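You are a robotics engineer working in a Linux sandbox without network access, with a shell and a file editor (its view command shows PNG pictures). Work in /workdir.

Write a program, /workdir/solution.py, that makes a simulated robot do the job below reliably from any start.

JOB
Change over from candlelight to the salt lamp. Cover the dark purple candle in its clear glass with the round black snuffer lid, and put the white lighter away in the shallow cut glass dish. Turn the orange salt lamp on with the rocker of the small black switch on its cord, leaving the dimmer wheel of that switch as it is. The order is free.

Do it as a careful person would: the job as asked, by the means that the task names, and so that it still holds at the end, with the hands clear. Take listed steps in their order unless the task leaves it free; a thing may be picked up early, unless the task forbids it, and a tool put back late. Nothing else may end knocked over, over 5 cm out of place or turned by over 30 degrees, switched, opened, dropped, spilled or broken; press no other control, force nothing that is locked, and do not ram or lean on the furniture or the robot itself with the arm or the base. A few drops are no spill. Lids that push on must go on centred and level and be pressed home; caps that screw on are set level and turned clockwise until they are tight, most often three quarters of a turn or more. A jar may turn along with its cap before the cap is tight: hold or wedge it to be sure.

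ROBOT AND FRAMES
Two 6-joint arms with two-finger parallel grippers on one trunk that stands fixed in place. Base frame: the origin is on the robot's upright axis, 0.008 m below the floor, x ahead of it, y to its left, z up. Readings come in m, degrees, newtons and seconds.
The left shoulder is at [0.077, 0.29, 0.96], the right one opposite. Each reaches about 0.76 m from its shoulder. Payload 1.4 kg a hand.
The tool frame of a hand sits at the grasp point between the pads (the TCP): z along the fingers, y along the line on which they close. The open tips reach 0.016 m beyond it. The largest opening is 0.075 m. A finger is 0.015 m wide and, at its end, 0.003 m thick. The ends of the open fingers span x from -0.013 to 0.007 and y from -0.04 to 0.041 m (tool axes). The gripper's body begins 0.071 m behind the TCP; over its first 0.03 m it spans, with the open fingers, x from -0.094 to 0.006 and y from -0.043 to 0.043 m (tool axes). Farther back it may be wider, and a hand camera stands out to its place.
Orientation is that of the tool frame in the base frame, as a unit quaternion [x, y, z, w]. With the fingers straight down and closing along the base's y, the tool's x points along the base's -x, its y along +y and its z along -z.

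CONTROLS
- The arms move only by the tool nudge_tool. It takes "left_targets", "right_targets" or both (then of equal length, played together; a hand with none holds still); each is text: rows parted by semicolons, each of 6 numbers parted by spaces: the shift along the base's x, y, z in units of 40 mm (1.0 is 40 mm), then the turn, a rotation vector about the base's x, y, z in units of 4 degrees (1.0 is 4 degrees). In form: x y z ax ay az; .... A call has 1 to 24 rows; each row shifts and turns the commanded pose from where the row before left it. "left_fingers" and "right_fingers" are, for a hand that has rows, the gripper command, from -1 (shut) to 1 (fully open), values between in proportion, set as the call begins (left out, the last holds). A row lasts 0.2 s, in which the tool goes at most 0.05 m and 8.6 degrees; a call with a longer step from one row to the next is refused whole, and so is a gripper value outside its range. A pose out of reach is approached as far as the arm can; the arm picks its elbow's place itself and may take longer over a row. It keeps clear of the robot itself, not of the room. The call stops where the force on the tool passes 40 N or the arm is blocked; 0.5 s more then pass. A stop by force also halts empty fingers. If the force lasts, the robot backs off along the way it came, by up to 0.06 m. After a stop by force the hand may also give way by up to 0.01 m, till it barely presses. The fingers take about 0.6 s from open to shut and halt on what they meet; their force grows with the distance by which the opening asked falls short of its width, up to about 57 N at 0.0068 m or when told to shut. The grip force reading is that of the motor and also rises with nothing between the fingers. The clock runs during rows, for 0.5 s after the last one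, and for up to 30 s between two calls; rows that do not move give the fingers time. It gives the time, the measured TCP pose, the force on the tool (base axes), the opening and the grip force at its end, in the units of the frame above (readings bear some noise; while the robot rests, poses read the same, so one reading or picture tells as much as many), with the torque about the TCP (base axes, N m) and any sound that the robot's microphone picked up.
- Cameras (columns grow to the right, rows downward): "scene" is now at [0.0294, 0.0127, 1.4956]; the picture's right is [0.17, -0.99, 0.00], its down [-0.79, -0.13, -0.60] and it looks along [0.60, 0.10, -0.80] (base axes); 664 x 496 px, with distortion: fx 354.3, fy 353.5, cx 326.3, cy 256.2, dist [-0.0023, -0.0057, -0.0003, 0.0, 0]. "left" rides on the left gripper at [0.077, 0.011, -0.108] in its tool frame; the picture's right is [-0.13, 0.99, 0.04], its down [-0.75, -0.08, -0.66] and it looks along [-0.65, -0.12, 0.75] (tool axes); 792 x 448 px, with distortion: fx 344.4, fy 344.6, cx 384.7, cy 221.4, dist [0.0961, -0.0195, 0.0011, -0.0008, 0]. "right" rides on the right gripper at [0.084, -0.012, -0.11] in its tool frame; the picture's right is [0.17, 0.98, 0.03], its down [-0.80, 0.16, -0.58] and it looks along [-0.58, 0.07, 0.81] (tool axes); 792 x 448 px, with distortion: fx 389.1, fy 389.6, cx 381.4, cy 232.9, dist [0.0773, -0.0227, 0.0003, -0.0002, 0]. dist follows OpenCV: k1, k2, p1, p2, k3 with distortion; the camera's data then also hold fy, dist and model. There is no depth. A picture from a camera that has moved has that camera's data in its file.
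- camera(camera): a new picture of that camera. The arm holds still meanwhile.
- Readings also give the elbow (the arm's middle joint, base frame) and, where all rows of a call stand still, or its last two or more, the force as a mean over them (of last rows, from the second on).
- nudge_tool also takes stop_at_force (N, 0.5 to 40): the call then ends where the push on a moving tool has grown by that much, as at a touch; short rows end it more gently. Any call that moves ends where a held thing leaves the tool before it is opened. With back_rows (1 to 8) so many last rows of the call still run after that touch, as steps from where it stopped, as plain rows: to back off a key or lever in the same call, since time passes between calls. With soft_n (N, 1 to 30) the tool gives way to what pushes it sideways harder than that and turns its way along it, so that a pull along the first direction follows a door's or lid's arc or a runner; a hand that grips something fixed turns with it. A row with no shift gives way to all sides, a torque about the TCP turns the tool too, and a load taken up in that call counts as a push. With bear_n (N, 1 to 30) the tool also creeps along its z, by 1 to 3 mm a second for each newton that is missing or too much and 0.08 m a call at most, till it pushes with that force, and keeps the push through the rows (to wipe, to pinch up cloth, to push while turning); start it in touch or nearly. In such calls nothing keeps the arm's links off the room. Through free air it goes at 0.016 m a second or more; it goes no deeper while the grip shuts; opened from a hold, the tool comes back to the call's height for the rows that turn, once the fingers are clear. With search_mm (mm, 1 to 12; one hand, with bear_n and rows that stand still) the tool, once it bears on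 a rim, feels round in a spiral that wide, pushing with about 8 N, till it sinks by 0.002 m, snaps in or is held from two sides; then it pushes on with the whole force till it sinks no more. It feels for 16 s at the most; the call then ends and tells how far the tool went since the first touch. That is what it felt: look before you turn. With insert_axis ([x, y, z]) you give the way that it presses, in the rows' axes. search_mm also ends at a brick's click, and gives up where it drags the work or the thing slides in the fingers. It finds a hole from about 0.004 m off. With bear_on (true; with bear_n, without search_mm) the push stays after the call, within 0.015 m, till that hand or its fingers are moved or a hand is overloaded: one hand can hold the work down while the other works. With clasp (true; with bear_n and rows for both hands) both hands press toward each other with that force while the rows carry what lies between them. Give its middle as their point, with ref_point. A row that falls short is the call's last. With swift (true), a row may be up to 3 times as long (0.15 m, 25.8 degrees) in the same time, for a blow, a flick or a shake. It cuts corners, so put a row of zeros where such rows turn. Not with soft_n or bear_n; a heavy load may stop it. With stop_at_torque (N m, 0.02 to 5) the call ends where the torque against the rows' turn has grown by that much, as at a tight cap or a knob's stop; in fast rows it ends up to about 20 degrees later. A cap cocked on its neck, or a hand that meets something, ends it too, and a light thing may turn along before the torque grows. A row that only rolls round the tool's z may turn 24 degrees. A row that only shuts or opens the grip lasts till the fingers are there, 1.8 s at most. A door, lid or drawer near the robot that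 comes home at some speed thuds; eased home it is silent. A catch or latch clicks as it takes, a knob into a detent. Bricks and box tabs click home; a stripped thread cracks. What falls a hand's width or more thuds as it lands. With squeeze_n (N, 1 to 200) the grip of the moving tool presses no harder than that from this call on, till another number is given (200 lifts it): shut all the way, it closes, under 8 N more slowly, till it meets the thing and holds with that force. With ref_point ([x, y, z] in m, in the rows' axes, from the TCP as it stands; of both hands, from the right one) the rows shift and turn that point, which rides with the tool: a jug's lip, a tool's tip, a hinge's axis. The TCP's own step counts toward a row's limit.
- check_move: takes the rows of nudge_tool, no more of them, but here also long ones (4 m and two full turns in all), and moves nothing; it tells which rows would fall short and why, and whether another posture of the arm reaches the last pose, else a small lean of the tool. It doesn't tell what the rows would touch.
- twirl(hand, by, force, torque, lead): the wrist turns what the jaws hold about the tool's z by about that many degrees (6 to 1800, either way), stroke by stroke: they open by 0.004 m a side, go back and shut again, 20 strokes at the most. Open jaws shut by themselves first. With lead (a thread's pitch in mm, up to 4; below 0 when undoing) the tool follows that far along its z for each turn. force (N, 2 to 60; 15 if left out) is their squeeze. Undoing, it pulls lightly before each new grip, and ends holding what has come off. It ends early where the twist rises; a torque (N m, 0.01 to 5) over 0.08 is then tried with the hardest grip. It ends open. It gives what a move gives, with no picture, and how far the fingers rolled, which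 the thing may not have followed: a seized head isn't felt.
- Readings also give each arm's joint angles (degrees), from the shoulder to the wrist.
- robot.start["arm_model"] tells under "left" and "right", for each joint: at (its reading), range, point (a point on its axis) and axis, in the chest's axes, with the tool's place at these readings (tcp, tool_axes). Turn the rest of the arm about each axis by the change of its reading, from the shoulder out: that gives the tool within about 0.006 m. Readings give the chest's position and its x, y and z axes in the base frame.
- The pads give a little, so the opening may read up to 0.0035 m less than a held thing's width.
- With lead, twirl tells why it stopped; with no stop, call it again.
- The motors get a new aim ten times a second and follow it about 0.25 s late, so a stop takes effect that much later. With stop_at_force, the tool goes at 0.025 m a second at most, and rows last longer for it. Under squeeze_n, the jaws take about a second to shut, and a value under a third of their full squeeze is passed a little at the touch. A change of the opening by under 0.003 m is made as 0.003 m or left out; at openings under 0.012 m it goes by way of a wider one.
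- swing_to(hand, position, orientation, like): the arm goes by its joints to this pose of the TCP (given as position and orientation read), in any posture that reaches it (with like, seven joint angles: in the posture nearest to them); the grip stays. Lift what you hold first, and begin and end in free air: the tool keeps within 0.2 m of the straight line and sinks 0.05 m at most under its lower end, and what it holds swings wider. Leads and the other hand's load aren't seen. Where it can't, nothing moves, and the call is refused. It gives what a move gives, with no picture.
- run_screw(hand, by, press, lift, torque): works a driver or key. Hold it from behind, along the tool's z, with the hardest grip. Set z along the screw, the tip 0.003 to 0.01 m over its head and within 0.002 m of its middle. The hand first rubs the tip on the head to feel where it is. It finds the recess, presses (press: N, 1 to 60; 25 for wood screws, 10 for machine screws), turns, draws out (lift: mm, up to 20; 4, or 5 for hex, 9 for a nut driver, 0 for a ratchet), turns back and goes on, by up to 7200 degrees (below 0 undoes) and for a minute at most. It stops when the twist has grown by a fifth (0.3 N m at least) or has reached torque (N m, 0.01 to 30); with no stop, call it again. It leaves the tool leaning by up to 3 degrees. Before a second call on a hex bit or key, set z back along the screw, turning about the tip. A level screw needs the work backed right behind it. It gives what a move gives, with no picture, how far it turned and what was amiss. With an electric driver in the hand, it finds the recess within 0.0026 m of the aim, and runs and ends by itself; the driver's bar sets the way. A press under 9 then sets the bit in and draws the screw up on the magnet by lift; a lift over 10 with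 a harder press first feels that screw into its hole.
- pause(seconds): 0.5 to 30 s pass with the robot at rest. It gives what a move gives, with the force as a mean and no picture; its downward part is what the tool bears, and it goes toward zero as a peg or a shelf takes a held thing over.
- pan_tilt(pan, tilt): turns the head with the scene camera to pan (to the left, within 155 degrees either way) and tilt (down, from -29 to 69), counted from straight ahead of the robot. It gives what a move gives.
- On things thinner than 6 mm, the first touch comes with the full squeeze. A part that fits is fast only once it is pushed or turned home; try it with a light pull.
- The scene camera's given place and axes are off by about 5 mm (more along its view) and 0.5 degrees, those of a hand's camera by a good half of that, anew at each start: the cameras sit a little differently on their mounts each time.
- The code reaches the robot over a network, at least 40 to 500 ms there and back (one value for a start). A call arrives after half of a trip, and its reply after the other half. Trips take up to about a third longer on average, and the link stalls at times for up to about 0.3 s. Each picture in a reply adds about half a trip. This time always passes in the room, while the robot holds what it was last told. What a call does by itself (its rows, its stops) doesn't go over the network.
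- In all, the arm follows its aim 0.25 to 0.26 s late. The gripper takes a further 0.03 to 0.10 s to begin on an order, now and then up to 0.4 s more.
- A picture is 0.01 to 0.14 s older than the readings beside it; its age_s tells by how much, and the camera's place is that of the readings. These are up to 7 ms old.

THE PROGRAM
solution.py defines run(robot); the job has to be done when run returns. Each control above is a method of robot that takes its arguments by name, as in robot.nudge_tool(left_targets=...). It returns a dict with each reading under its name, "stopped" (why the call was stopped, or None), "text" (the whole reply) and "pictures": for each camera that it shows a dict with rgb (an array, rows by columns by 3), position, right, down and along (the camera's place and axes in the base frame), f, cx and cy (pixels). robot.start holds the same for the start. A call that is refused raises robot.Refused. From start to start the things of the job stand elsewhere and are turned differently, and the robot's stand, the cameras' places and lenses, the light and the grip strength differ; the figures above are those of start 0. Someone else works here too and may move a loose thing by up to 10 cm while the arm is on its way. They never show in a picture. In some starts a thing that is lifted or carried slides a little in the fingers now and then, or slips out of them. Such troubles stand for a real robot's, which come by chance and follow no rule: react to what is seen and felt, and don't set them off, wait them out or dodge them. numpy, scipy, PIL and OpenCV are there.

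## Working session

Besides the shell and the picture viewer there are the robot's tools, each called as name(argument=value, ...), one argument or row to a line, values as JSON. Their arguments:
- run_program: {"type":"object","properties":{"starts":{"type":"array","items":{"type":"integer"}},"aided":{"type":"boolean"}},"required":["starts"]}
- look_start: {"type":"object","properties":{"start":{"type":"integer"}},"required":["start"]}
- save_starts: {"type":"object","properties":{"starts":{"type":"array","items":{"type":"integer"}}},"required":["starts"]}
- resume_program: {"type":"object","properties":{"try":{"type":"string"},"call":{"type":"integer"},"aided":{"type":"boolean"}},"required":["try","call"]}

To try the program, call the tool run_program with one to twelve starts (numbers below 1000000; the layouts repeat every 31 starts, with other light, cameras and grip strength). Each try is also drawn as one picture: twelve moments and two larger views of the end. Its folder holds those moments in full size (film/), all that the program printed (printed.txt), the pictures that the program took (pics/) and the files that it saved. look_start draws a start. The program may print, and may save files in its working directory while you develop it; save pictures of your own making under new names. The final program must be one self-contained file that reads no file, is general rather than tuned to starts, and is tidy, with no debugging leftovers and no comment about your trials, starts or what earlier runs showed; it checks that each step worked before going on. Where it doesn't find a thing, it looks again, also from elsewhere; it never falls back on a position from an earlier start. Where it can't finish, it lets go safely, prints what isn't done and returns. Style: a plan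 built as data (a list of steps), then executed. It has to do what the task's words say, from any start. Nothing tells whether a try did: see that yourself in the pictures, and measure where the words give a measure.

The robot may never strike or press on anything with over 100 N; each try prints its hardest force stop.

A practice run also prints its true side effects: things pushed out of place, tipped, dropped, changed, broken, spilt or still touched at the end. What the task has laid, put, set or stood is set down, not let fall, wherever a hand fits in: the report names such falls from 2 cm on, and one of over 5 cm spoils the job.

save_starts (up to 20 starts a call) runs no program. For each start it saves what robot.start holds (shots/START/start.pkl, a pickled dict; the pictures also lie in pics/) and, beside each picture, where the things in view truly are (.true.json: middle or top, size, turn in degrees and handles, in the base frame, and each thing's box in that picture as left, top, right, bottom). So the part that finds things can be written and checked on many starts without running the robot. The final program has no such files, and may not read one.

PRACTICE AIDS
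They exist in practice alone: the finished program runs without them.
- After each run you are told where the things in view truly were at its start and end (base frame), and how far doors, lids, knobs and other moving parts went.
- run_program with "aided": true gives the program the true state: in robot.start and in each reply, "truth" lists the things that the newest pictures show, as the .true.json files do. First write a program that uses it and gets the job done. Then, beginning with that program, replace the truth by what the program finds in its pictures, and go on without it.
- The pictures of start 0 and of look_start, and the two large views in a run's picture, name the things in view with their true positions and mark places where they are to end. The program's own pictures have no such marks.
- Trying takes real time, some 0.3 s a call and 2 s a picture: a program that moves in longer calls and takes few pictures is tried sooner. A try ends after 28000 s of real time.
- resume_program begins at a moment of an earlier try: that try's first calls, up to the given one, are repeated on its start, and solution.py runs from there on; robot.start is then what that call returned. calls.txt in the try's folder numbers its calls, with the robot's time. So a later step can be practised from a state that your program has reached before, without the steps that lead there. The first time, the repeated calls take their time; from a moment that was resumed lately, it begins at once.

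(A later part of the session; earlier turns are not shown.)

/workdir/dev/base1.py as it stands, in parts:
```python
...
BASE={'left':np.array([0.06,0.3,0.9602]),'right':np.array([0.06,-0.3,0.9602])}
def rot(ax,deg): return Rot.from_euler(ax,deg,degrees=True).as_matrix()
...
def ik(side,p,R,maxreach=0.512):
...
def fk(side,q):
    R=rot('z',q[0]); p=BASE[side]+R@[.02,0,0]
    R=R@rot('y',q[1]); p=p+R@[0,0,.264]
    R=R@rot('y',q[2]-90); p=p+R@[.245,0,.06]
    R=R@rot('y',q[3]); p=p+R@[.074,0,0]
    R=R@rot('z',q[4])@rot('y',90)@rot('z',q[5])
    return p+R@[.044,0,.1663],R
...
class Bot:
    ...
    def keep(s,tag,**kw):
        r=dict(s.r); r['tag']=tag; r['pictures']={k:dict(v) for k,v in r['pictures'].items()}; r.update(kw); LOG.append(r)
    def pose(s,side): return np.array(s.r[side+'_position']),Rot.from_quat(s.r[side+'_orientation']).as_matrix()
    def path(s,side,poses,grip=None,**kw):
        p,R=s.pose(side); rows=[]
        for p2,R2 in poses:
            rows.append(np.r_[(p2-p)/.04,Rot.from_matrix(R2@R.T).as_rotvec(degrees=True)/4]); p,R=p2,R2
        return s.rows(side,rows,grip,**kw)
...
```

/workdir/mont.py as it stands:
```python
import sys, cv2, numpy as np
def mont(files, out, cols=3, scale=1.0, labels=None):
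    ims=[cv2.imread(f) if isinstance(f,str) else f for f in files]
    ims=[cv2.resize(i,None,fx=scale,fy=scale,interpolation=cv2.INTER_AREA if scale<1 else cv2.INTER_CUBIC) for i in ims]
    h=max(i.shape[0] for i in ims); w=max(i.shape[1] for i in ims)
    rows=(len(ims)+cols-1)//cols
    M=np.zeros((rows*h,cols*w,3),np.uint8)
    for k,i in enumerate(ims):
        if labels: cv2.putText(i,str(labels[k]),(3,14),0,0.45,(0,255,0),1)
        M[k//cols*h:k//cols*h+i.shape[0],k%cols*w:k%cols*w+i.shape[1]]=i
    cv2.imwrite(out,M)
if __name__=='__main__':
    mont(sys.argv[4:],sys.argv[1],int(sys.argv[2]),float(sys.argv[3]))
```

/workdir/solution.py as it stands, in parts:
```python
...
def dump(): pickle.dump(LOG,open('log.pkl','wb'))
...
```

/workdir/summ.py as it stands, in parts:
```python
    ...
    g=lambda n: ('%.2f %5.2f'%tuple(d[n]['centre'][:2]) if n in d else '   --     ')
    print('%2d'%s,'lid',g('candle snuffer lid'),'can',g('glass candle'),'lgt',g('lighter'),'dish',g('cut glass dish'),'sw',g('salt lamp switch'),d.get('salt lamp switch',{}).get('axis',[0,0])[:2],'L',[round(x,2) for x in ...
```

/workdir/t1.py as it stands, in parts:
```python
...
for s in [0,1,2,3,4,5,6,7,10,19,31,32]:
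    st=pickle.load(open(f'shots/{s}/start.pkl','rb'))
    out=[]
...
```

run_program(
  starts=[10,7],
  aided=true,
)

```text
start 10: the program ran to its end; ended at 561 s after 220 calls; force stops 0; side effects: none; picture: runs/006_start10/film.png
truly, at the start (base frame, m): candle snuffer lid middle [0.463, -0.343, 0.777], turned -54.0 degrees; glass candle middle [0.442, -0.466, 0.802], turned 2.0 degrees; lighter middle [0.351, -0.51, 0.769], turned 172.0 degrees; cut glass dish middle [0.337, -0.338, 0.775], turned 162.0 degrees; salt lamp switch middle [0.306, -0.671, 0.778], turned to -12.0 degrees (shut -12.0, open 12.0); lipstick cap middle [0.317, -0.221, 0.813], turned -161.0 degrees; lipstick middle [0.317, -0.221, 0.797], turned -161.0 degrees; lipstick cap middle [0.355, -0.25, 0.813], turned -149.0 degrees; lipstick middle [0.355, -0.25, 0.797], turned -149.0 degrees; lipstick cap middle [0.422, -0.261, 0.813], turned 177.0 degrees; lighter button middle [0.314, -0.499, 0.769], slid to -0.0 (shut 0.0, open 0.004); lipstick middle [0.422, -0.261, 0.797], turned 177.0 degrees; palette lid middle [0.524, -0.237, 0.774], turned to -0.0 degrees (shut 0.0, open 135.0); eyeshadow palette middle [0.524, -0.237, 0.768], turned -141.0 degrees; dimmer dial middle [0.307, -0.64, 0.782], turned to 120.0 degrees (shut -120.0, open 120.0); makeup sponge middle [0.535, -0.432, 0.782]
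truly, at the end (base frame, m): candle snuffer lid middle [0.463, -0.343, 0.777], turned -54.0 degrees; cut glass dish middle [0.337, -0.338, 0.775], turned 162.0 degrees; salt lamp switch middle [0.306, -0.671, 0.778], turned to -12.0 degrees (shut -12.0, open 12.0); lipstick cap middle [0.317, -0.221, 0.813], turned -161.0 degrees; lipstick middle [0.317, -0.221, 0.797], turned -161.0 degrees; lipstick cap middle [0.355, -0.25, 0.813], turned -149.0 degrees; lipstick cap middle [0.422, -0.261, 0.813], turned 177.0 degrees; lipstick middle [0.355, -0.25, 0.797], turned -149.0 degrees; lipstick middle [0.422, -0.261, 0.797], turned 177.0 degrees
truly, parts that move: salt lamp switch turns from -12 (shut) to 12 (open) degrees: -12 at the start, -12 to -12 on the way, -12 at the end; lighter button slides from 0 (shut) to 4 (open) mm: -0 at the start, -0 to -0 on the way, -0 at the end; palette lid turns from 0 (shut) to 135 (open) degrees: -0 at the start, -0 to -0 on the way, -0 at the end; dimmer dial turns from -120 (shut) to 120 (open) degrees: 120 at the start, 120 to 120 on the way, 120 at the end
stopped in row 6 (right hand): the force on the tool changed by as much as was asked; the commanded pose now lies on the row's line, as far along as the tool got [0.3503, -0.5094, 0.8036] [1.0, -0.4, 0.8] [ 0.351 -0.51   0.769]
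[0.3505, -0.5092, 0.8039] 0.0 43.0
{'name': 'lighter', 'centre': [0.351, -0.51, 0.769], 'size': [0.08, 0.022, 0.012], 'yaw': 172.0, 'tilt': 0, 'foot_top_z': [0.764, 0.775]}

start 7: the program ran to its end; ended at 550 s after 212 calls; force stops 0; side effects: lighter tipped; lighter is still touched; picture: runs/006_start7/film.png
truly, at the start (base frame, m): candle snuffer lid middle [0.322, 0.439, 0.783], turned -173.0 degrees; glass candle middle [0.52, 0.484, 0.808], turned 159.0 degrees; lighter middle [0.411, 0.491, 0.775], turned -110.0 degrees; cut glass dish middle [0.314, 0.531, 0.781], turned -98.0 degrees; salt lamp switch middle [0.662, 0.447, 0.784], turned to -12.0 degrees (shut -12.0, open 12.0); lipstick cap middle [0.171, 0.476, 0.819], turned -130.0 degrees; lipstick cap middle [0.203, 0.515, 0.819], turned -106.0 degrees; lipstick middle [0.203, 0.515, 0.803], turned -106.0 degrees; lighter button middle [0.392, 0.458, 0.775], slid to -0.0 (shut 0.0, open 0.004); lipstick cap middle [0.23, 0.562, 0.819], turned -96.0 degrees; palette lid middle [0.184, 0.668, 0.781], turned to -0.0 degrees (shut 0.0, open 135.0); eyeshadow palette middle [0.184, 0.668, 0.774], turned -14.0 degrees; makeup sponge middle [0.404, 0.654, 0.788]; eyeshadow pot lid middle [0.285, 0.69, 0.79], turned -58.0 degrees; eyeshadow pot middle [0.285, 0.69, 0.78], turned -58.0 degrees; dimmer dial middle [0.632, 0.445, 0.788], turned to 120.0 degrees (shut -120.0, open 120.0)
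truly, at the end (base frame, m): glass candle middle [0.52, 0.484, 0.808], turned 159.0 degrees; lighter middle [0.523, -0.051, 0.93], turned -115.0 degrees; cut glass dish middle [0.314, 0.531, 0.781], turned -98.0 degrees; salt lamp switch middle [0.662, 0.447, 0.784], turned to -12.0 degrees (shut -12.0, open 12.0); lighter button middle [0.509, -0.075, 0.905], slid to -0.0 (shut 0.0, open 0.004)
truly, parts that move: salt lamp switch turns from -12 (shut) to 12 (open) degrees: -12 at the start, -12 to -12 on the way, -12 at the end; lighter button slides from 0 (shut) to 4 (open) mm: -0 at the start, -0 to -0 on the way, -0 at the end; palette lid turns from 0 (shut) to 135 (open) degrees: -0 at the start, -0 to -0 on the way, -0 at the end; dimmer dial turns from -120 (shut) to 120 (open) degrees: 120 at the start, 120 to 120 on the way, 120 at the end
stopped in row 10 (left hand): the force on the tool changed by as much as was asked; the commanded pose now lies on the row's line, as far along as the tool got [0.4071, 0.489, 0.7885] [0.6, 0.3, -0.7] [0.411 0.491 0.775]
[0.4052, 0.4888, 0.7902] 0.0215 60.1
{'name': 'lighter', 'centre': [0.411, 0.5, 0.906], 'size': [0.08, 0.022, 0.012], 'yaw': -111.0, 'tilt': 1, 'foot_top_z': [0.9, 0.912]}
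```

```bash
cd /workdir; cat > dev/fiterr.py <<'E'
import sys; sys.path.insert(0,'dev')
from base1 import *
from scipy.optimize import least_squares
def chain(side,q):
    P=[];A=[]
    R=rot('z',q[0]); P.append(BASE[side]);A.append(R[:,2]); p=BASE[side]+R@[.02,0,0]
    P.append(p);A.append(R[:,1]); R=R@rot('y',q[1]); p=p+R@[0,0,.264]
    P.append(p);A.append(R[:,1]); R=R@rot('y',q[2]-90); p=p+R@[.245,0,.06]
    P.append(p);A.append(R[:,1]); R=R@rot('y',q[3]); p=p+R@[.074,0,0]
    P.append(p);A.append(R[:,2]); R=R@rot('z',q[4])@rot('y',90)@rot('z',q[5])
    P.append(p);A.append(R[:,2])
    C=[P[0],(P[1]+P[2])/2,(P[2]+P[3])/2,(P[3]+P[4])/2,P[4]+.02*R[:,2],P[4]+.08*R[:,2]]; M=[.15,1.47,.98,.47,.4,.55]
    tau=[sum(np.dot(np.cross(C[k]-P[j],[0,0,-9.81*M[k]]),A[j]) for k in range(j,6)) for j in range(6)]
    return np.array(tau)
for run in sys.argv[1:]:
    L=pickle.load(open(run+'/log.pkl','rb'))
    D=[];last=None
    for r in L:
        if r['tag'] not in('pose','small'): continue
        side=r['side']; p=np.array(r[side+'_position']); R=Rot.from_quat(r[side+'_orientation']).as_matrix(); q=ik(side,p,R)[1]
        j=r[side+'_joint angles']; sg=1 if side=='right' else -1
        qr=np.array([sg*j[0],j[1],j[3],j[4],sg*(90-j[5]),sg*j[6]])
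        t=[t for t in r['truth'] if t['name']=='lighter']; bt=[t for t in r['truth'] if t['name']=='lighter button']
        if t and bt and last is not None: D.append((qr,np.array(t[0]['centre']),np.array(bt[0]['axis']),np.sign(qr-last)*(abs(qr-last)>.5),chain(side,qr),t[0]['tilt'],r['tag'],q-qr,p,R))
        last=qr
    print(run,len(D),'ik-vs-read',np.abs([d[7] for d in D]).max(0))
    def res(x,use):
        out=[]
        for q,c,ax,sg,tau,tilt,*_ in D:
            p,R=fk(side,q+use[0]*x[6:12]+use[1]*x[12:18]*tau+use[2]*x[18:24]*sg+use[3]*x[24:30]*np.tanh(tau/.05))
            Rl=R@Rot.from_rotvec(x[3:6]).as_matrix()@R0
            out.append(np.r_[(p+R@x[:3]+use[4]*x[30:33]-c)*1000,(Rl[:,0]-ax)*57,np.degrees(np.arccos(Rl[2,2]))-tilt])
        return np.array(out)
    s=np.sign((D[0][9].T@D[0][2])[0]); R0=np.diag([s,-s,-1.])
    for use in [(0,0,0,0,0),(1,0,0,0,0),(1,1,0,0,0),(1,1,0,0,1),(1,1,1,0,1),(1,1,0,1,1),(1,1,1,1,1)]:
        f=least_squares(lambda x:np.r_[res(x,use).ravel(),x[6:30]*.1],np.zeros(33),loss='soft_l1'); e=res(f.x,use)
        print(use,'rms',np.sqrt((e**2).mean(0)).round(2)); print('    ',f.x[:3].round(4),np.degrees(f.x[3:6]).round(1),'off',f.x[6:12].round(2),'flex',f.x[12:18].round(2),'bl',f.x[18:24].round(2),'gbl',f.x[24:30].round(2),f.x[30:].round(4))
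E
python3 dev/fiterr.py runs/006_start7; python3 mont.py v/a.png 2 1 $(ls runs/006_start7/pics/*left.png | tail -4)
```

```text
runs/006_start7 107 ik-vs-read [0.09   0.4552 0.9326 0.547  0.137  0.153 ]
(0, 0, 0, 0, 0) rms [2.63 5.83 5.19 0.97 0.66 1.08 1.87]
     [-0.0037 -0.0022  0.0053] [-0.1 -0.4  1. ] off [0. 0. 0. 0. 0. 0.] flex [0. 0. 0. 0. 0. 0.] bl [0. 0. 0. 0. 0. 0.] gbl [0. 0. 0. 0. 0. 0.] [-1.2497 -0.0129  0.3009]
(1, 0, 0, 0, 0) rms [1.39 2.31 2.22 0.34 0.28 0.36 0.44]
     [-0.001  -0.0003  0.0101] [0.  1.3 0.5] off [-1.03 -1.53  2.1  -2.85  1.26  0.  ] flex [0. 0. 0. 0. 0. 0.] bl [0. 0. 0. 0. 0. 0.] gbl [0. 0. 0. 0. 0. 0.] [-11.8833   2.1604  10.1367]
(1, 1, 0, 0, 0) rms [1.42 2.43 0.83 0.3  0.29 0.35 0.39]
     [-0.0012  0.0003  0.0115] [-0.1  1.4  0.5] off [-1.13 -3.32  3.68 -2.94  1.48 -0.  ] flex [ 0.    0.15 -0.21 -0.16  0.13  0.  ] bl [0. 0. 0. 0. 0. 0.] gbl [0. 0. 0. 0. 0. 0.] [20.6425  4.968  27.7332]
(1, 1, 0, 0, 1) rms [0.87 1.23 0.63 0.21 0.21 0.21 0.3 ]
     [-0.0012  0.0007  0.013 ] [-0.1  1.7  1.1] off [-0.13 -1.39  1.04 -3.22  1.14  0.  ] flex [ 0.    0.07 -0.01  0.16  0.65  0.  ] bl [-0. -0.  0. -0. -0.  0.] gbl [-0. -0. -0. -0.  0.  0.] [-0.0107 -0.0036  0.0007]
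(1, 1, 1, 0, 1) rms [0.52 0.78 0.59 0.17 0.18 0.2  0.3 ]
     [-0.0014  0.0008  0.0134] [-0.   1.7  1.1] off [-0.17 -0.7   0.33 -3.28  1.09  0.  ] flex [0.   0.04 0.04 0.22 0.74 0.  ] bl [-0.16 -0.03 -0.02 -0.03 -0.05 -0.07] gbl [-0.  0.  0. -0. -0.  0.] [-0.0125 -0.0021  0.0019]
(1, 1, 0, 1, 1) rms [0.88 1.21 0.62 0.21 0.21 0.21 0.31]
     [-0.0013  0.0007  0.013 ] [-0.1  1.7  1.1] off [-0.17 -0.72  0.53 -1.9   1.16 -0.  ] flex [-0.    0.07 -0.01  0.15 -1.06  0.  ] bl [-0.  0.  0. -0. -0.  0.] gbl [ 0.   -0.72  0.53 -1.32  0.26  0.  ] [-0.0104 -0.0034  0.0006]
(1, 1, 1, 1, 1) rms [0.52 0.78 0.59 0.17 0.18 0.2  0.3 ]
     [-0.0014  0.0008  0.0134] [-0.   1.7  1.1] off [-0.18 -0.36  0.17 -2.21  1.1   0.  ] flex [ 0.    0.05  0.04  0.22  0.35 -0.  ] bl [-0.16 -0.03 -0.02 -0.03 -0.05 -0.07] gbl [-0.   -0.36  0.17 -1.06  0.06 -0.  ] [-0.0124 -0.0021  0.0019]
```

View /workdir/v/a.png

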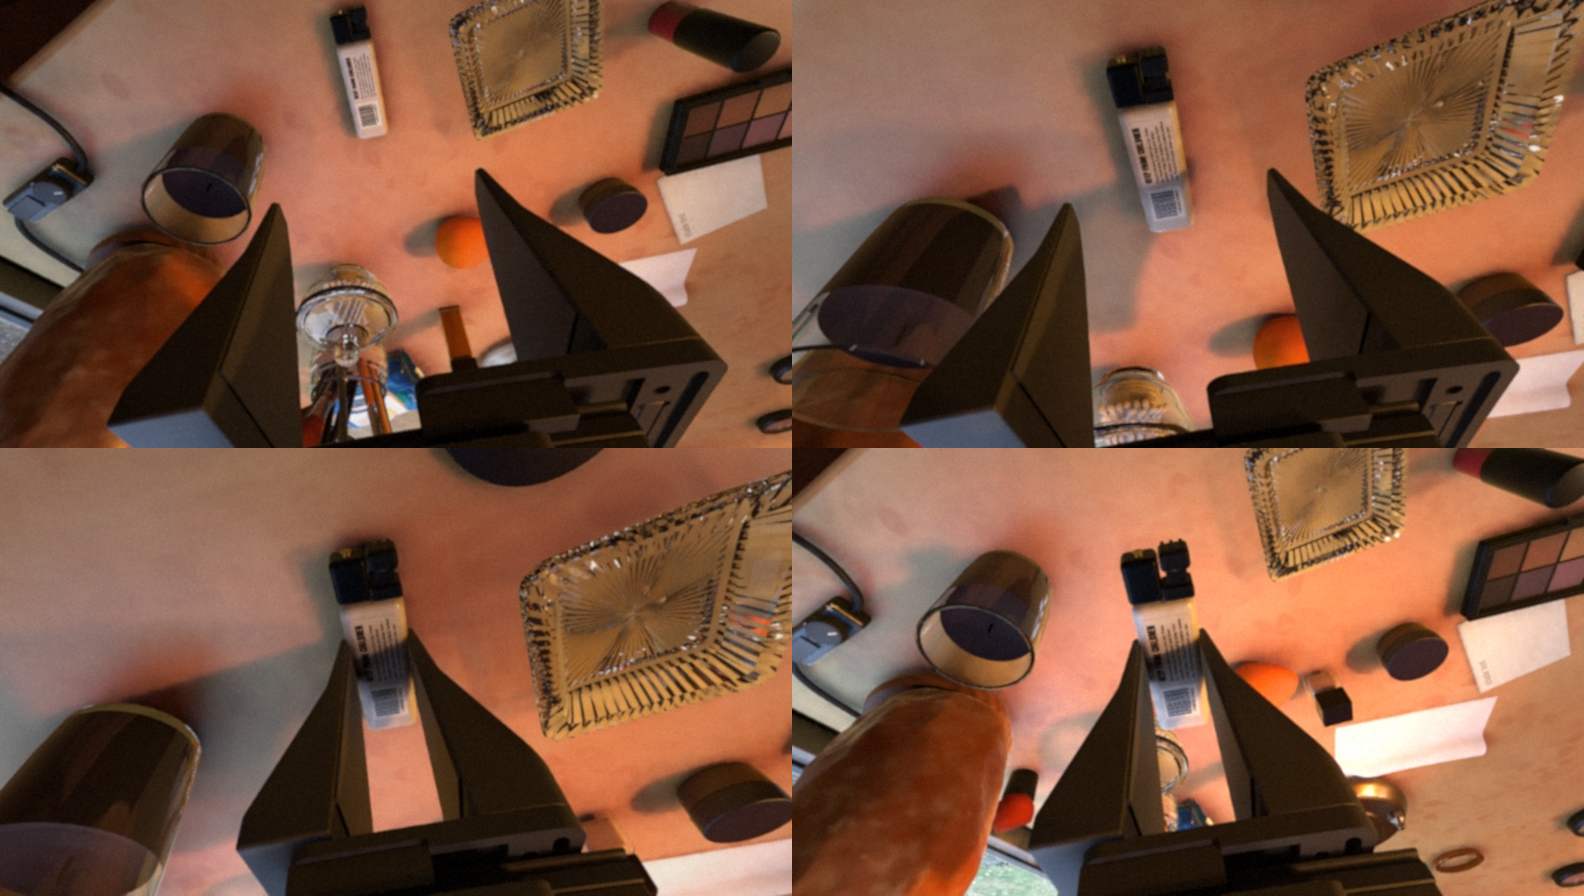

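```bash
cd /workdir
cat > dev/t2.py <<'E'
import sys; sys.path.insert(0,'dev')
from base1 import *
L=pickle.load(open('runs/006_start7/log.pkl','rb'))
for r in L:
    if r['tag']=='start' or r.get('cam')=='left':
        p=r['pictures']['left']; R=Rot.from_quat(r['left_orientation']).as_matrix()
        print(R.T@(p['position']-r['left_position']),R.T@p['along'],R.T@p['right'],r['left_opening'])
def proj(p,X):
    R=np.array([p['right'],p['down'],p['along']]); c=(X-p['position'])@R.T; x,y=c[:,0]/c[:,2],c[:,1]/c[:,2]
    k1,k2,p1,p2,k3=p['dist']; r=x*x+y*y; g=1+k1*r+k2*r*r
    return np.c_[p['f']*(x*g+2*p1*x*y+p2*(r+2*x*x))+p['cx'],p['fy']*(y*g+p1*(r+2*y*y)+2*p2*x*y)+p['cy']]
ims=[]
for s,side in [(1,'right'),(2,'left'),(10,'right'),(19,'left')]:
    r=pickle.load(open(f'shots/{s}/start.pkl','rb')); p=r['pictures'][side]; R=Rot.from_quat(r[side+'_orientation']).as_matrix()
    im=(255*(p['rgb'][...,::-1]/255.)**.6).astype(np.uint8).copy(); w=.0375
    for sg in(-1,1):
        V=np.array([[.001,w,.016],[.001,w+.003,.016],[-.006,w+.003,.016],[.004,w,-.066],[.004,w+.02,-.066],[-.075,w,-.066],[-.045,w+.06,-.06],[-.08,w+.06,-.07]])*[1,sg,1]
        u=proj(p,V@R.T+r[side+'_position'])
        for k,a in enumerate(u): cv2.circle(im,tuple(map(int,a)),2,(0,255,0),-1); cv2.putText(im,str(k),tuple(map(int,a)),0,.4,(0,255,255),1) if k>2 else 0
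    u=proj(p,np.array([[.004,y,-.066] for y in np.linspace(-.07,.07,8)])@R.T+r[side+'_position'])
    for a in u: cv2.circle(im,tuple(map(int,a)),2,(0,0,255),-1)
    ims.append(im)
sys.path.insert(0,'.'); from mont import mont; mont(ims,'v/a.png',2)
E
python3 dev/t2.py
```

```text
[ 0.0826  0.0054 -0.1109] [-0.6128 -0.0143  0.79  ] [-0.1405  0.9858 -0.0911] 0.0751
[ 0.0823  0.0054 -0.1111] [-0.6139 -0.0145  0.7892] [-0.1394  0.9861 -0.0903] 0.0751
[ 0.0826  0.0056 -0.1108] [-0.6116 -0.0142  0.791 ] [-0.1404  0.9859 -0.0908] 0.0751
[ 0.0825  0.0057 -0.111 ] [-0.6124 -0.0161  0.7904] [-0.1409  0.9859 -0.0891] 0.0215
[ 0.082   0.0055 -0.112 ] [-0.6136 -0.0176  0.7894] [-0.1413  0.9861 -0.088 ] 0.0215
```

View /workdir/v/a.png

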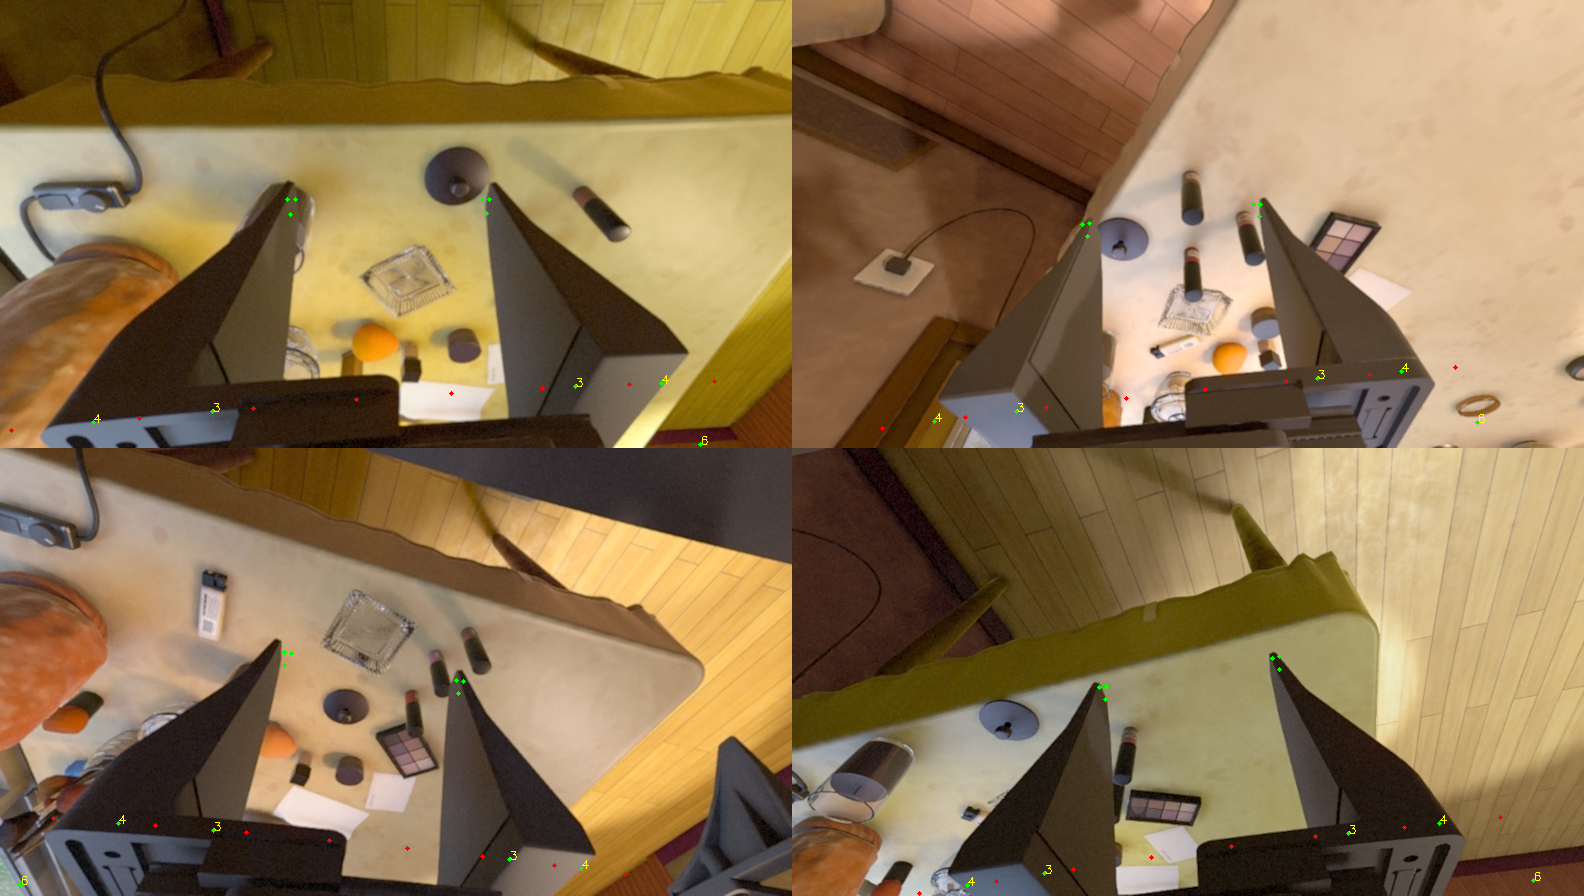

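```bash
cd /workdir; mkdir -p src; cat > src/a_core.py <<'E'
import cv2
import numpy as np
from scipy import ndimage
from scipy.optimize import least_squares, minimize
from scipy.spatial.transform import Rotation

# ---------------------------------------------------------------------------
# Arm geometry. Joints: base yaw, shoulder, elbow, wrist pitch, wrist yaw, roll.
# ---------------------------------------------------------------------------

SIDES = ("left", "right")
ARM_BASE = {"left": np.array([0.06, 0.3, 0.9602]), "right": np.array([0.06, -0.3, 0.9602])}
UPPER_ARM, FOREARM, FOREARM_BEND = 0.264, np.hypot(0.245, 0.06), np.arctan2(0.06, 0.245)
JOINT_LOW = np.array([-140, -80, 24, -86, -80, -115])
JOINT_HIGH = np.array([140, 115, 165, 86, 80, 115])
FOLDED = np.array([0.0, -10, 103, 78, 0, 0])
FULL_OPENING, TIP = 0.075, 0.016
UP = np.array([0.0, 0.0, 1.0])


def turn(axis, degrees):
    """Rotation matrices about base axis 0, 1 or 2."""
    angle = np.radians(np.asarray(degrees, float))
    i, j = (axis + 1) % 3, (axis + 2) % 3
    R = np.zeros(angle.shape + (3, 3))
    R[..., axis, axis] = 1
    R[..., i, i] = R[..., j, j] = np.cos(angle)
    R[..., j, i], R[..., i, j] = np.sin(angle), -np.sin(angle)
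    return R


def heading(degrees):
    return turn(2, degrees)[..., 0]


def bearing(v):
    return np.degrees(np.arctan2(v[..., 1], v[..., 0]))


def wrap(degrees, period=360):
    return (degrees + period / 2) % period - period / 2


def norm(v):
    return np.linalg.norm(v, axis=-1)


def unit(v):
    return v / (norm(v)[..., None] + 1e-12)


def rotate(R, v):
    return (R @ np.asarray(v, float)[..., None])[..., 0]


def rotvec(R):
    return Rotation.from_matrix(R).as_rotvec(degrees=True)


def spin(vector):
    return Rotation.from_rotvec(vector, degrees=True).as_matrix()


def mesh(*axes):
    return [a.ravel() for a in np.meshgrid(*axes, indexing="ij")]


def links(side, q):
    """Elbow, wrist, wrist yaw joint, TCP and tool axes at joint angles q."""
    R = turn(2, q[..., 0])
    shoulder = ARM_BASE[side] + R @ [0.02, 0, 0]
    R = R @ turn(1, q[..., 1])
    elbow = shoulder + R @ [0, 0, UPPER_ARM]
    R = R @ turn(1, q[..., 2] - 90)
    wrist = elbow + R @ [0.245, 0, 0.06]
    R = R @ turn(1, q[..., 3])
    knuckle = wrist + R @ [0.074, 0, 0.04]
    centre = wrist + R @ [0.074, 0, 0]
    R = R @ turn(2, q[..., 4]) @ turn(1, 90) @ turn(2, q[..., 5])
    return elbow, wrist, knuckle, centre + R @ [0.044, 0, 0.1663], R


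def forward(side, q):
    return links(side, q)[3:]


def inverse(side, p, R):
    """Joint angles for tool poses; a pose out of reach gets a straight elbow."""
    centre = p - R @ [0.044, 0, 0.1663] - ARM_BASE[side]
    yaw = bearing(centre)
    local = turn(2, -yaw) @ R
    x, z = local[..., 0], local[..., 2]
    pitch = np.arctan2(-z[..., 2], z[..., 0])
    out = norm(centre[..., :2]) - 0.02 - 0.074 * np.cos(pitch)
    up = centre[..., 2] + 0.074 * np.sin(pitch)
    cosine = (out ** 2 + up ** 2 - UPPER_ARM ** 2 - FOREARM ** 2) / (2 * UPPER_ARM * FOREARM)
    bend = np.arccos(np.clip(cosine, -1, 1))
    rise = np.arctan2(up, out) + np.arctan2(FOREARM * np.sin(bend),
                                            UPPER_ARM + FOREARM * np.cos(bend))
    elbow = bend + FOREARM_BEND
    under = np.stack([-np.sin(pitch), 0 * pitch, -np.cos(pitch)], -1)
    roll = np.arctan2((np.cross(under, x) * z).sum(-1), (under * x).sum(-1))
    return np.degrees(np.stack([np.radians(yaw), np.pi / 2 - rise, elbow, pitch + rise - elbow,
                                np.arcsin(np.clip(z[..., 1], -1, 1)), roll], -1))


E
cat > dev/survey0.py <<'E'
import pickle,time
def finger_outline(opening):
    w=opening/2
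    one=np.array([[-.03,w,-.066],[.003,w,.016],[.003,w+.003,.016],[.005,w+.008,-.035],[.006,w+.024,-.06],[0,w+.03,-.09]])
    return [one,one*[1,-1,1],np.array([[.007,-.07,-.06],[.007,.07,-.06],[.007,.07,-.1],[.007,-.07,-.1]])]
def pix(p,c):
    x,y=c[...,0]/np.maximum(c[...,2],1e-3),c[...,1]/np.maximum(c[...,2],1e-3)
    r=np.minimum(x*x+y*y,2.5); g=1+p['dist'][0]*r+p['dist'][1]*r*r
    return np.stack([p['f']*x*g+p['cx'],p['fy']*y*g+p['cy']],-1)
LOG=[]
class Bot:
    def __init__(s,robot): s.robot=robot; s.r=dict(robot.start); s.keep('start')
    def keep(s,tag,**kw):
        r=dict(s.r); r['tag']=tag; r['pictures']={k:dict(v) for k,v in r['pictures'].items()}; r.update(kw); r['wall']=time.time(); LOG.append(r)
    def q(s,side):
        j=s.r[side+'_joint angles']; sg=1 if side=='right' else -1
        return np.array([sg*j[0],j[1],j[3],j[4],sg*(90-j[5]),sg*j[6]])
    def joints(s,side,q2):
        q=s.q(side)
        for n in range(1,200):
            p,R=forward(side,np.linspace(q,q2,n+1)); d=np.diff(p,axis=0); w=rotvec(R[1:]@R[:-1].transpose(0,2,1))
            if norm(d).max()<.048 and norm(w).max()<8.4: break
        rows=np.r_[np.c_[d/.04,w/4],np.zeros((1,6))]
        for i in range(0,len(rows),24):
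            s.r.update(s.robot.nudge_tool(**{side+'_targets':'; '.join(' '.join('%.4f'%v for v in r) for r in rows[i:i+24])}))
            if s.r['stopped']: print(s.r['stopped']); break
        if abs(s.q(side)-q2).max()>6: print('off',(s.q(side)-q2).round(),q2.round())
    def shot(s,cam,tag='',**kw):
        s.r.update(s.robot.camera(camera=cam)); s.keep(tag,cam=cam,**kw)
    def truth(s): return {t['name']:t for t in s.r['truth']}
    def park(s,side):
        s.joints(side,FOLDED+[s.q(side)[0],0,0,0,0,0]); p,R=forward(side,FOLDED+[95 if side=='left' else -95,0,0,0,0,0])
        s.r.update(s.robot.swing_to(hand=side,position=p.tolist(),orientation=Rotation.from_matrix(R).as_quat().tolist()))
def survey_poses(st,side,targets,n=6):
    pic=st['pictures'][side]; R0=Rotation.from_quat(st[side+'_orientation']).as_matrix()
    mp=R0.T@(pic['position']-st[side+'_position']); mR=R0.T@np.array([pic['right'],pic['down'],pic['along']]).T
    H,W=pic['rgb'].shape[:2]; free=np.ones((H,W),np.uint8)
    for poly in finger_outline(.075): cv2.fillPoly(free,[pix(pic,(poly-mp)@mR).astype(np.int32)],0)
    free[[0,-1]]=0; free[:,[0,-1]]=0
    free=np.clip(cv2.distanceTransform(free,cv2.DIST_L2,3)/60,0,1)
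    rng=np.random.default_rng(0); c=targets.mean(0); az=bearing(c-ARM_BASE[side])
    q=rng.uniform([az-30,0,30,10,-35,-100],[az+30,75,120,84,35,100],(30000,6))
    p,R=forward(side,q); cam=p+R@mp
    ok=(p[:,2]>c[2]+.25)&(cam[:,2]>c[2]+.27)&((p+R@[-.094,0,-.07])[:,2]>c[2]+.27)&(norm((p-c)[:,:2])<.3)&(norm((p-ARM_BASE[side])[:,:2])<norm((c-ARM_BASE[side])[:2])+.03)
    q,p,R,cam=q[ok],p[ok],R[ok],cam[ok]
    d=targets[None]-cam[:,None]; u=pix(pic,d@(R@mR)); dist=norm(d)
    vis=free[np.clip(u[...,1],0,H-1).astype(int),np.clip(u[...,0],0,W-1).astype(int)]*(.33/dist)*np.sqrt(-d[...,2]/dist)
    seen=np.zeros(len(targets)); novel=np.ones(len(q)); out=[]
    for k in range(n):
        i=((vis/(.5+seen)).sum(1)*novel).argmax(); out.append(q[i]); seen+=vis[i]
        novel*=1-np.exp(-(norm(cam-cam[i])/.09)**2)
        novel*=1-.5*np.exp(-((q[:,5]-q[i,5])/35)**2)
    return sorted(out,key=lambda q:q[5])
def run(robot):
    b=Bot(robot)
    try: main(b)
    finally: pickle.dump(LOG,open('log.pkl','wb'))
def main(b):
    T=b.truth()
    b.park('left'); b.park('right')
    b.shot('scene','first'); T.update(b.truth())
    P=np.array([T[n]['centre'] for n in ('candle snuffer lid','glass candle','lighter','cut glass dish','salt lamp switch') if n in T]); P[:,2]=.762
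    c=P.mean(0)
    b.r.update(b.robot.pan_tilt(pan=float(bearing(c)),tilt=50)); b.shot('scene','centred')
    for side in SIDES:
        if norm((c-ARM_BASE[side])[:2])>.76: continue
        b.joints(side,FOLDED+[bearing(c-ARM_BASE[side]),0,0,0,0,0])
        for q in survey_poses(LOG[0],side,P):
            b.joints(side,q); b.shot(side,'survey')
        if side=='left': b.joints(side,FOLDED+[b.q(side)[0]+20,0,0,0,0,0])
E
cat src/a_core.py dev/survey0.py > solution.py; python3 - <<'E'
import pickle,numpy as np,time
exec(open('/workdir/solution.py').read())
np.set_printoptions(precision=2,suppress=True)
st=pickle.load(open('/workdir/shots/0/start.pkl','rb'))
P=np.array([[.5,.1,.762],[.6,0,.762],[.69,0,.762],[.6,.14,.762],[.77,-.14,.762]])
for side in SIDES:
    t=time.time(); Q=np.array(survey_poses(st,side,P)); p,R=forward(side,Q); print(np.c_[Q,p],time.time()-t,abs(inverse(side,p,R)-Q).max())
E
```

```text
[[-28.66  17.6   32.88  78.07 -11.24 -92.62   0.4    0.03   1.27]
 [-17.58  42.5   37.06  77.69 -22.1  -57.7    0.5    0.06   1.05]
 [-46.41  15.25  83.68  67.94  31.73  11.59   0.37   0.11   1.02]
 [-13.47  11.26  80.85  63.43  -3.24  39.63   0.44   0.23   1.04]
 [-25.35  18.58  84.4   31.62   1.01  99.16   0.56   0.11   1.05]
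 [-43.86  42.81  37.48  58.84  26.82  99.63   0.55  -0.01   1.11]] 0.039261579513549805 1.0658141036401503e-13
[[ 25.55  40.74  34.8   76.22 -13.36 -95.11   0.57  -0.15   1.08]
 [  7.35  38.    38.17  64.6    0.69 -57.64   0.6   -0.27   1.08]
 [ 24.86  26.67  66.47  58.32  -8.65 -20.43   0.5   -0.14   1.02]
 [ 22.52  16.74  77.48  67.94  11.68  40.21   0.39  -0.1    1.02]
 [ 46.95  28.58  54.93  60.39   5.    57.93   0.37   0.1    1.07]
 [ 14.69  32.88  50.8   71.17  30.73  96.54   0.5   -0.06   1.09]] 0.026714086532592773 2.1316282072803006e-13
```

run_program(
  starts=[0,1,5,7],
  aided=true,
)

```text
start 0: the program ran to its end; ended at 51 s after 34 calls; force stops 0; side effects: none; picture: runs/007_start0/film.png
truly, at the start (base frame, m): candle snuffer lid middle [0.497, 0.099, 0.781], turned -46.0 degrees; glass candle middle [0.595, 0.013, 0.806], turned 65.0 degrees; lighter middle [0.689, -0.005, 0.774], turned 113.0 degrees; cut glass dish middle [0.6, 0.14, 0.779], turned -143.0 degrees; lipstick cap middle [0.4, 0.164, 0.817], turned -129.0 degrees; lipstick middle [0.4, 0.164, 0.801], turned -129.0 degrees; lipstick cap middle [0.462, 0.197, 0.817], turned -134.0 degrees; lipstick middle [0.462, 0.197, 0.801], turned -134.0 degrees; lipstick cap middle [0.492, 0.239, 0.817], turned -124.0 degrees; palette lid middle [0.563, 0.328, 0.778], turned to -0.0 degrees (shut 0.0, open 135.0); eyeshadow palette middle [0.563, 0.328, 0.772], turned -37.0 degrees; eyeshadow pot lid middle [0.643, 0.292, 0.788], turned -97.0 degrees; eyeshadow pot middle [0.643, 0.292, 0.778], turned -97.0 degrees; lighter button middle [0.68, 0.031, 0.774], slid to -0.0 (shut 0.0, open 0.004)
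truly, at the end (base frame, m): candle snuffer lid middle [0.497, 0.099, 0.781], turned -46.0 degrees; glass candle middle [0.595, 0.013, 0.806], turned 65.0 degrees; lighter middle [0.689, -0.005, 0.774], turned 113.0 degrees; cut glass dish middle [0.6, 0.14, 0.779], turned -143.0 degrees; salt lamp switch middle [0.774, -0.145, 0.782], turned to -12.0 degrees (shut -12.0, open 12.0); lipstick cap middle [0.4, 0.164, 0.817], turned -129.0 degrees; lipstick cap middle [0.462, 0.197, 0.817], turned -134.0 degrees; lipstick middle [0.4, 0.164, 0.801], turned -129.0 degrees; lipstick middle [0.462, 0.197, 0.801], turned -134.0 degrees; lighter button middle [0.68, 0.031, 0.774], slid to -0.0 (shut 0.0, open 0.004); palette lid middle [0.563, 0.328, 0.778], turned to -0.0 degrees (shut 0.0, open 135.0); eyeshadow pot lid middle [0.643, 0.292, 0.788], turned -97.0 degrees; makeup sponge middle [0.721, 0.183, 0.787]; eyeshadow palette middle [0.563, 0.328, 0.772], turned -37.0 degrees; nail polish cap middle [0.71, 0.242, 0.805], turned -142.0 degrees; eyeshadow pot middle [0.643, 0.292, 0.778], turned -97.0 degrees
truly, parts that move: palette lid turns from 0 (shut) to 135 (open) degrees: -0 at the start, -0 to -0 on the way, -0 at the end; lighter button slides from 0 (shut) to 4 (open) mm: -0 at the start, -0 to -0 on the way, -0 at the end; salt lamp switch turns from -12 (shut) to 12 (open) degrees: -12 at the start, -12 to -12 on the way, -12 at the end; dimmer dial turns from -120 (shut) to 120 (open) degrees: 120 at the start, 120 to 120 on the way, 120 at the end; mirror head turns from 0 (shut) to 180 (open) degrees: 0 at the start, 0 to 0 on the way, 0 at the end

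start 1: the program ran to its end; ended at 26 s after 20 calls; force stops 0; side effects: none; picture: runs/007_start1/film.png
truly, at the start (base frame, m): candle snuffer lid middle [0.426, -0.307, 0.767], turned 67.0 degrees; glass candle middle [0.467, -0.47, 0.792], turned 115.0 degrees; lighter middle [0.539, -0.498, 0.76], turned -68.0 degrees; cut glass dish middle [0.554, -0.343, 0.765], turned 34.0 degrees; salt lamp switch middle [0.464, -0.649, 0.768], turned to -12.0 degrees (shut -12.0, open 12.0); lipstick cap middle [0.471, -0.238, 0.803], turned -176.0 degrees; lipstick middle [0.471, -0.238, 0.787], turned -176.0 degrees; lipstick cap middle [0.438, -0.171, 0.803], turned 143.0 degrees; lipstick middle [0.438, -0.171, 0.787], turned 143.0 degrees; lipstick cap middle [0.504, -0.189, 0.803], turned 165.0 degrees; lipstick middle [0.504, -0.189, 0.787], turned 165.0 degrees; dimmer dial middle [0.461, -0.618, 0.772], turned to 120.0 degrees (shut -120.0, open 120.0); cord switch middle [0.462, -0.633, 0.761], turned 96.0 degrees; salt lamp middle [0.563, -0.64, 0.851], turned 95.0 degrees; makeup sponge middle [0.656, -0.378, 0.773]; glass lid middle [0.668, -0.487, 0.824], turned 178.0 degrees
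truly, at the end (base frame, m): candle snuffer lid middle [0.426, -0.307, 0.767], turned 67.0 degrees; glass candle middle [0.467, -0.47, 0.792], turned 115.0 degrees; lighter middle [0.539, -0.498, 0.76], turned -68.0 degrees; cut glass dish middle [0.554, -0.343, 0.765], turned 34.0 degrees; salt lamp switch middle [0.464, -0.649, 0.768], turned to -12.0 degrees (shut -12.0, open 12.0); salt lamp middle [0.563, -0.64, 0.851], turned 95.0 degrees; glass lid middle [0.668, -0.487, 0.824], turned 178.0 degrees; black brow brush middle [0.7, -0.532, 0.857], turned -143.0 degrees; lighter button middle [0.547, -0.535, 0.76], slid to -0.0 (shut 0.0, open 0.004); foundation cap middle [0.707, -0.405, 0.831], turned -143.0 degrees; red blush brush middle [0.713, -0.547, 0.831], turned -171.0 degrees; cotton swab middle [0.662, -0.491, 0.789], turned 116.0 degrees; cotton swab middle [0.667, -0.487, 0.79], turned 116.0 degrees; cotton swab middle [0.659, -0.498, 0.786], turned 140.0 degrees; cotton swab middle [0.662, -0.494, 0.786], turned 140.0 degrees; cotton swab middle [0.666, -0.49, 0.786], turned 140.0 degrees
truly, parts that move: salt lamp switch turns from -12 (shut) to 12 (open) degrees: -12 at the start, -12 to -12 on the way, -12 at the end; dimmer dial turns from -120 (shut) to 120 (open) degrees: 120 at the start, 120 to 120 on the way, 120 at the end; lighter button slides from 0 (shut) to 4 (open) mm: -0 at the start, -0 to -0 on the way, -0 at the end; sliding window slides from 0 (shut) to 400 (open) mm: 0 at the start, 0 to 0 on the way, 0 at the end; palette lid turns from 0 (shut) to 135 (open) degrees: -0 at the start, -0 to -0 on the way, -0 at the end

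start 5: the program ran to its end; ended at 57 s after 34 calls; force stops 0; side effects: none; picture: runs/007_start5/film.png
truly, at the start (base frame, m): candle snuffer lid middle [0.644, 0.209, 0.768], turned 8.0 degrees; glass candle middle [0.584, 0.067, 0.793], turned 143.0 degrees; lighter middle [0.747, 0.093, 0.76], turned -43.0 degrees; cut glass dish middle [0.543, 0.159, 0.766], turned -142.0 degrees; salt lamp switch middle [0.748, -0.098, 0.769], turned to -12.0 degrees (shut -12.0, open 12.0); lipstick cap middle [0.411, 0.272, 0.804], turned -174.0 degrees; lipstick middle [0.411, 0.272, 0.788], turned -174.0 degrees; lipstick cap middle [0.534, 0.331, 0.804], turned -108.0 degrees; lipstick cap middle [0.487, 0.287, 0.804], turned -112.0 degrees; lipstick middle [0.534, 0.331, 0.788], turned -108.0 degrees; lipstick middle [0.487, 0.287, 0.788], turned -112.0 degrees; palette lid middle [0.614, 0.332, 0.765], turned to -0.0 degrees (shut 0.0, open 135.0); eyeshadow palette middle [0.614, 0.332, 0.759], turned -60.0 degrees
truly, at the end (base frame, m): candle snuffer lid middle [0.644, 0.209, 0.768], turned 8.0 degrees; glass candle middle [0.584, 0.067, 0.793], turned 143.0 degrees; lighter middle [0.747, 0.093, 0.76], turned -43.0 degrees; cut glass dish middle [0.543, 0.159, 0.766], turned -142.0 degrees; salt lamp switch middle [0.748, -0.098, 0.769], turned to -12.0 degrees (shut -12.0, open 12.0); lipstick cap middle [0.411, 0.272, 0.804], turned -174.0 degrees; lipstick middle [0.411, 0.272, 0.788], turned -174.0 degrees; lipstick cap middle [0.487, 0.287, 0.804], turned -112.0 degrees; lipstick middle [0.487, 0.287, 0.788], turned -112.0 degrees; dimmer dial middle [0.728, -0.075, 0.773], turned to 120.0 degrees (shut -120.0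, open 120.0); salt lamp middle [0.824, -0.034, 0.851], turned 131.0 degrees; cord switch middle [0.738, -0.086, 0.762], turned 131.0 degrees; palette lid middle [0.614, 0.332, 0.765], turned to -0.0 degrees (shut 0.0, open 135.0); eyeshadow palette middle [0.614, 0.332, 0.759], turned -60.0 degrees; lighter button middle [0.77, 0.063, 0.76], slid to -0.0 (shut 0.0, open 0.004)
truly, parts that move: salt lamp switch turns from -12 (shut) to 12 (open) degrees: -12 at the start, -12 to -12 on the way, -12 at the end; palette lid turns from 0 (shut) to 135 (open) degrees: -0 at the start, -0 to -0 on the way, -0 at the end; lighter button slides from 0 (shut) to 4 (open) mm: -0 at the start, -0 to -0 on the way, -0 at the end; dimmer dial turns from -120 (shut) to 120 (open) degrees: 120 at the start, 120 to 120 on the way, 120 at the end

start 7: the program ran to its end; ended at 40 s after 21 calls; force stops 0; side effects: none; picture: runs/007_start7/film.png
truly, at the start (base frame, m): candle snuffer lid middle [0.322, 0.439, 0.783], turned -173.0 degrees; glass candle middle [0.52, 0.484, 0.808], turned 159.0 degrees; lighter middle [0.411, 0.491, 0.775], turned -110.0 degrees; cut glass dish middle [0.314, 0.531, 0.781], turned -98.0 degrees; salt lamp switch middle [0.662, 0.447, 0.784], turned to -12.0 degrees (shut -12.0, open 12.0); lipstick cap middle [0.171, 0.476, 0.819], turned -130.0 degrees; lipstick cap middle [0.203, 0.515, 0.819], turned -106.0 degrees; lipstick middle [0.203, 0.515, 0.803], turned -106.0 degrees; lighter button middle [0.392, 0.458, 0.775], slid to -0.0 (shut 0.0, open 0.004); lipstick cap middle [0.23, 0.562, 0.819], turned -96.0 degrees; palette lid middle [0.184, 0.668, 0.781], turned to -0.0 degrees (shut 0.0, open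 135.0); eyeshadow palette middle [0.184, 0.668, 0.774], turned -14.0 degrees; makeup sponge middle [0.404, 0.654, 0.788]; eyeshadow pot lid middle [0.285, 0.69, 0.79], turned -58.0 degrees; eyeshadow pot middle [0.285, 0.69, 0.78], turned -58.0 degrees; dimmer dial middle [0.632, 0.445, 0.788], turned to 120.0 degrees (shut -120.0, open 120.0)
truly, at the end (base frame, m): candle snuffer lid middle [0.322, 0.439, 0.783], turned -173.0 degrees; glass candle middle [0.52, 0.484, 0.808], turned 159.0 degrees; lighter middle [0.411, 0.491, 0.775], turned -110.0 degrees; cut glass dish middle [0.314, 0.531, 0.781], turned -98.0 degrees; salt lamp switch middle [0.662, 0.447, 0.784], turned to -12.0 degrees (shut -12.0, open 12.0); lipstick cap middle [0.171, 0.476, 0.819], turned -130.0 degrees; lipstick cap middle [0.203, 0.515, 0.819], turned -106.0 degrees; lipstick middle [0.203, 0.515, 0.803], turned -106.0 degrees; lipstick cap middle [0.23, 0.562, 0.819], turned -96.0 degrees; lipstick middle [0.23, 0.562, 0.803], turned -96.0 degrees; lighter button middle [0.392, 0.458, 0.775], slid to -0.0 (shut 0.0, open 0.004); palette lid middle [0.184, 0.668, 0.781], turned to -0.0 degrees (shut 0.0, open 135.0); eyeshadow palette middle [0.184, 0.668, 0.774], turned -14.0 degrees; eyeshadow pot lid middle [0.285, 0.69, 0.79], turned -58.0 degrees; makeup sponge middle [0.404, 0.654, 0.788]; nail polish cap middle [0.357, 0.691, 0.807], turned -100.0 degrees
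truly, parts that move: salt lamp switch turns from -12 (shut) to 12 (open) degrees: -12 at the start, -12 to -12 on the way, -12 at the end; lighter button slides from 0 (shut) to 4 (open) mm: -0 at the start, -0 to -0 on the way, -0 at the end; palette lid turns from 0 (shut) to 135 (open) degrees: -0 at the start, -0 to -0 on the way, -0 at the end; dimmer dial turns from -120 (shut) to 120 (open) degrees: 120 at the start, 120 to 120 on the way, 120 at the end
```

```bash
cd /workdir; python3 mont.py v/a.png 3 0.75 $(ls runs/007_start0/pics/*.png | grep -v scene | tail -12)
```

```text
(no output)
```

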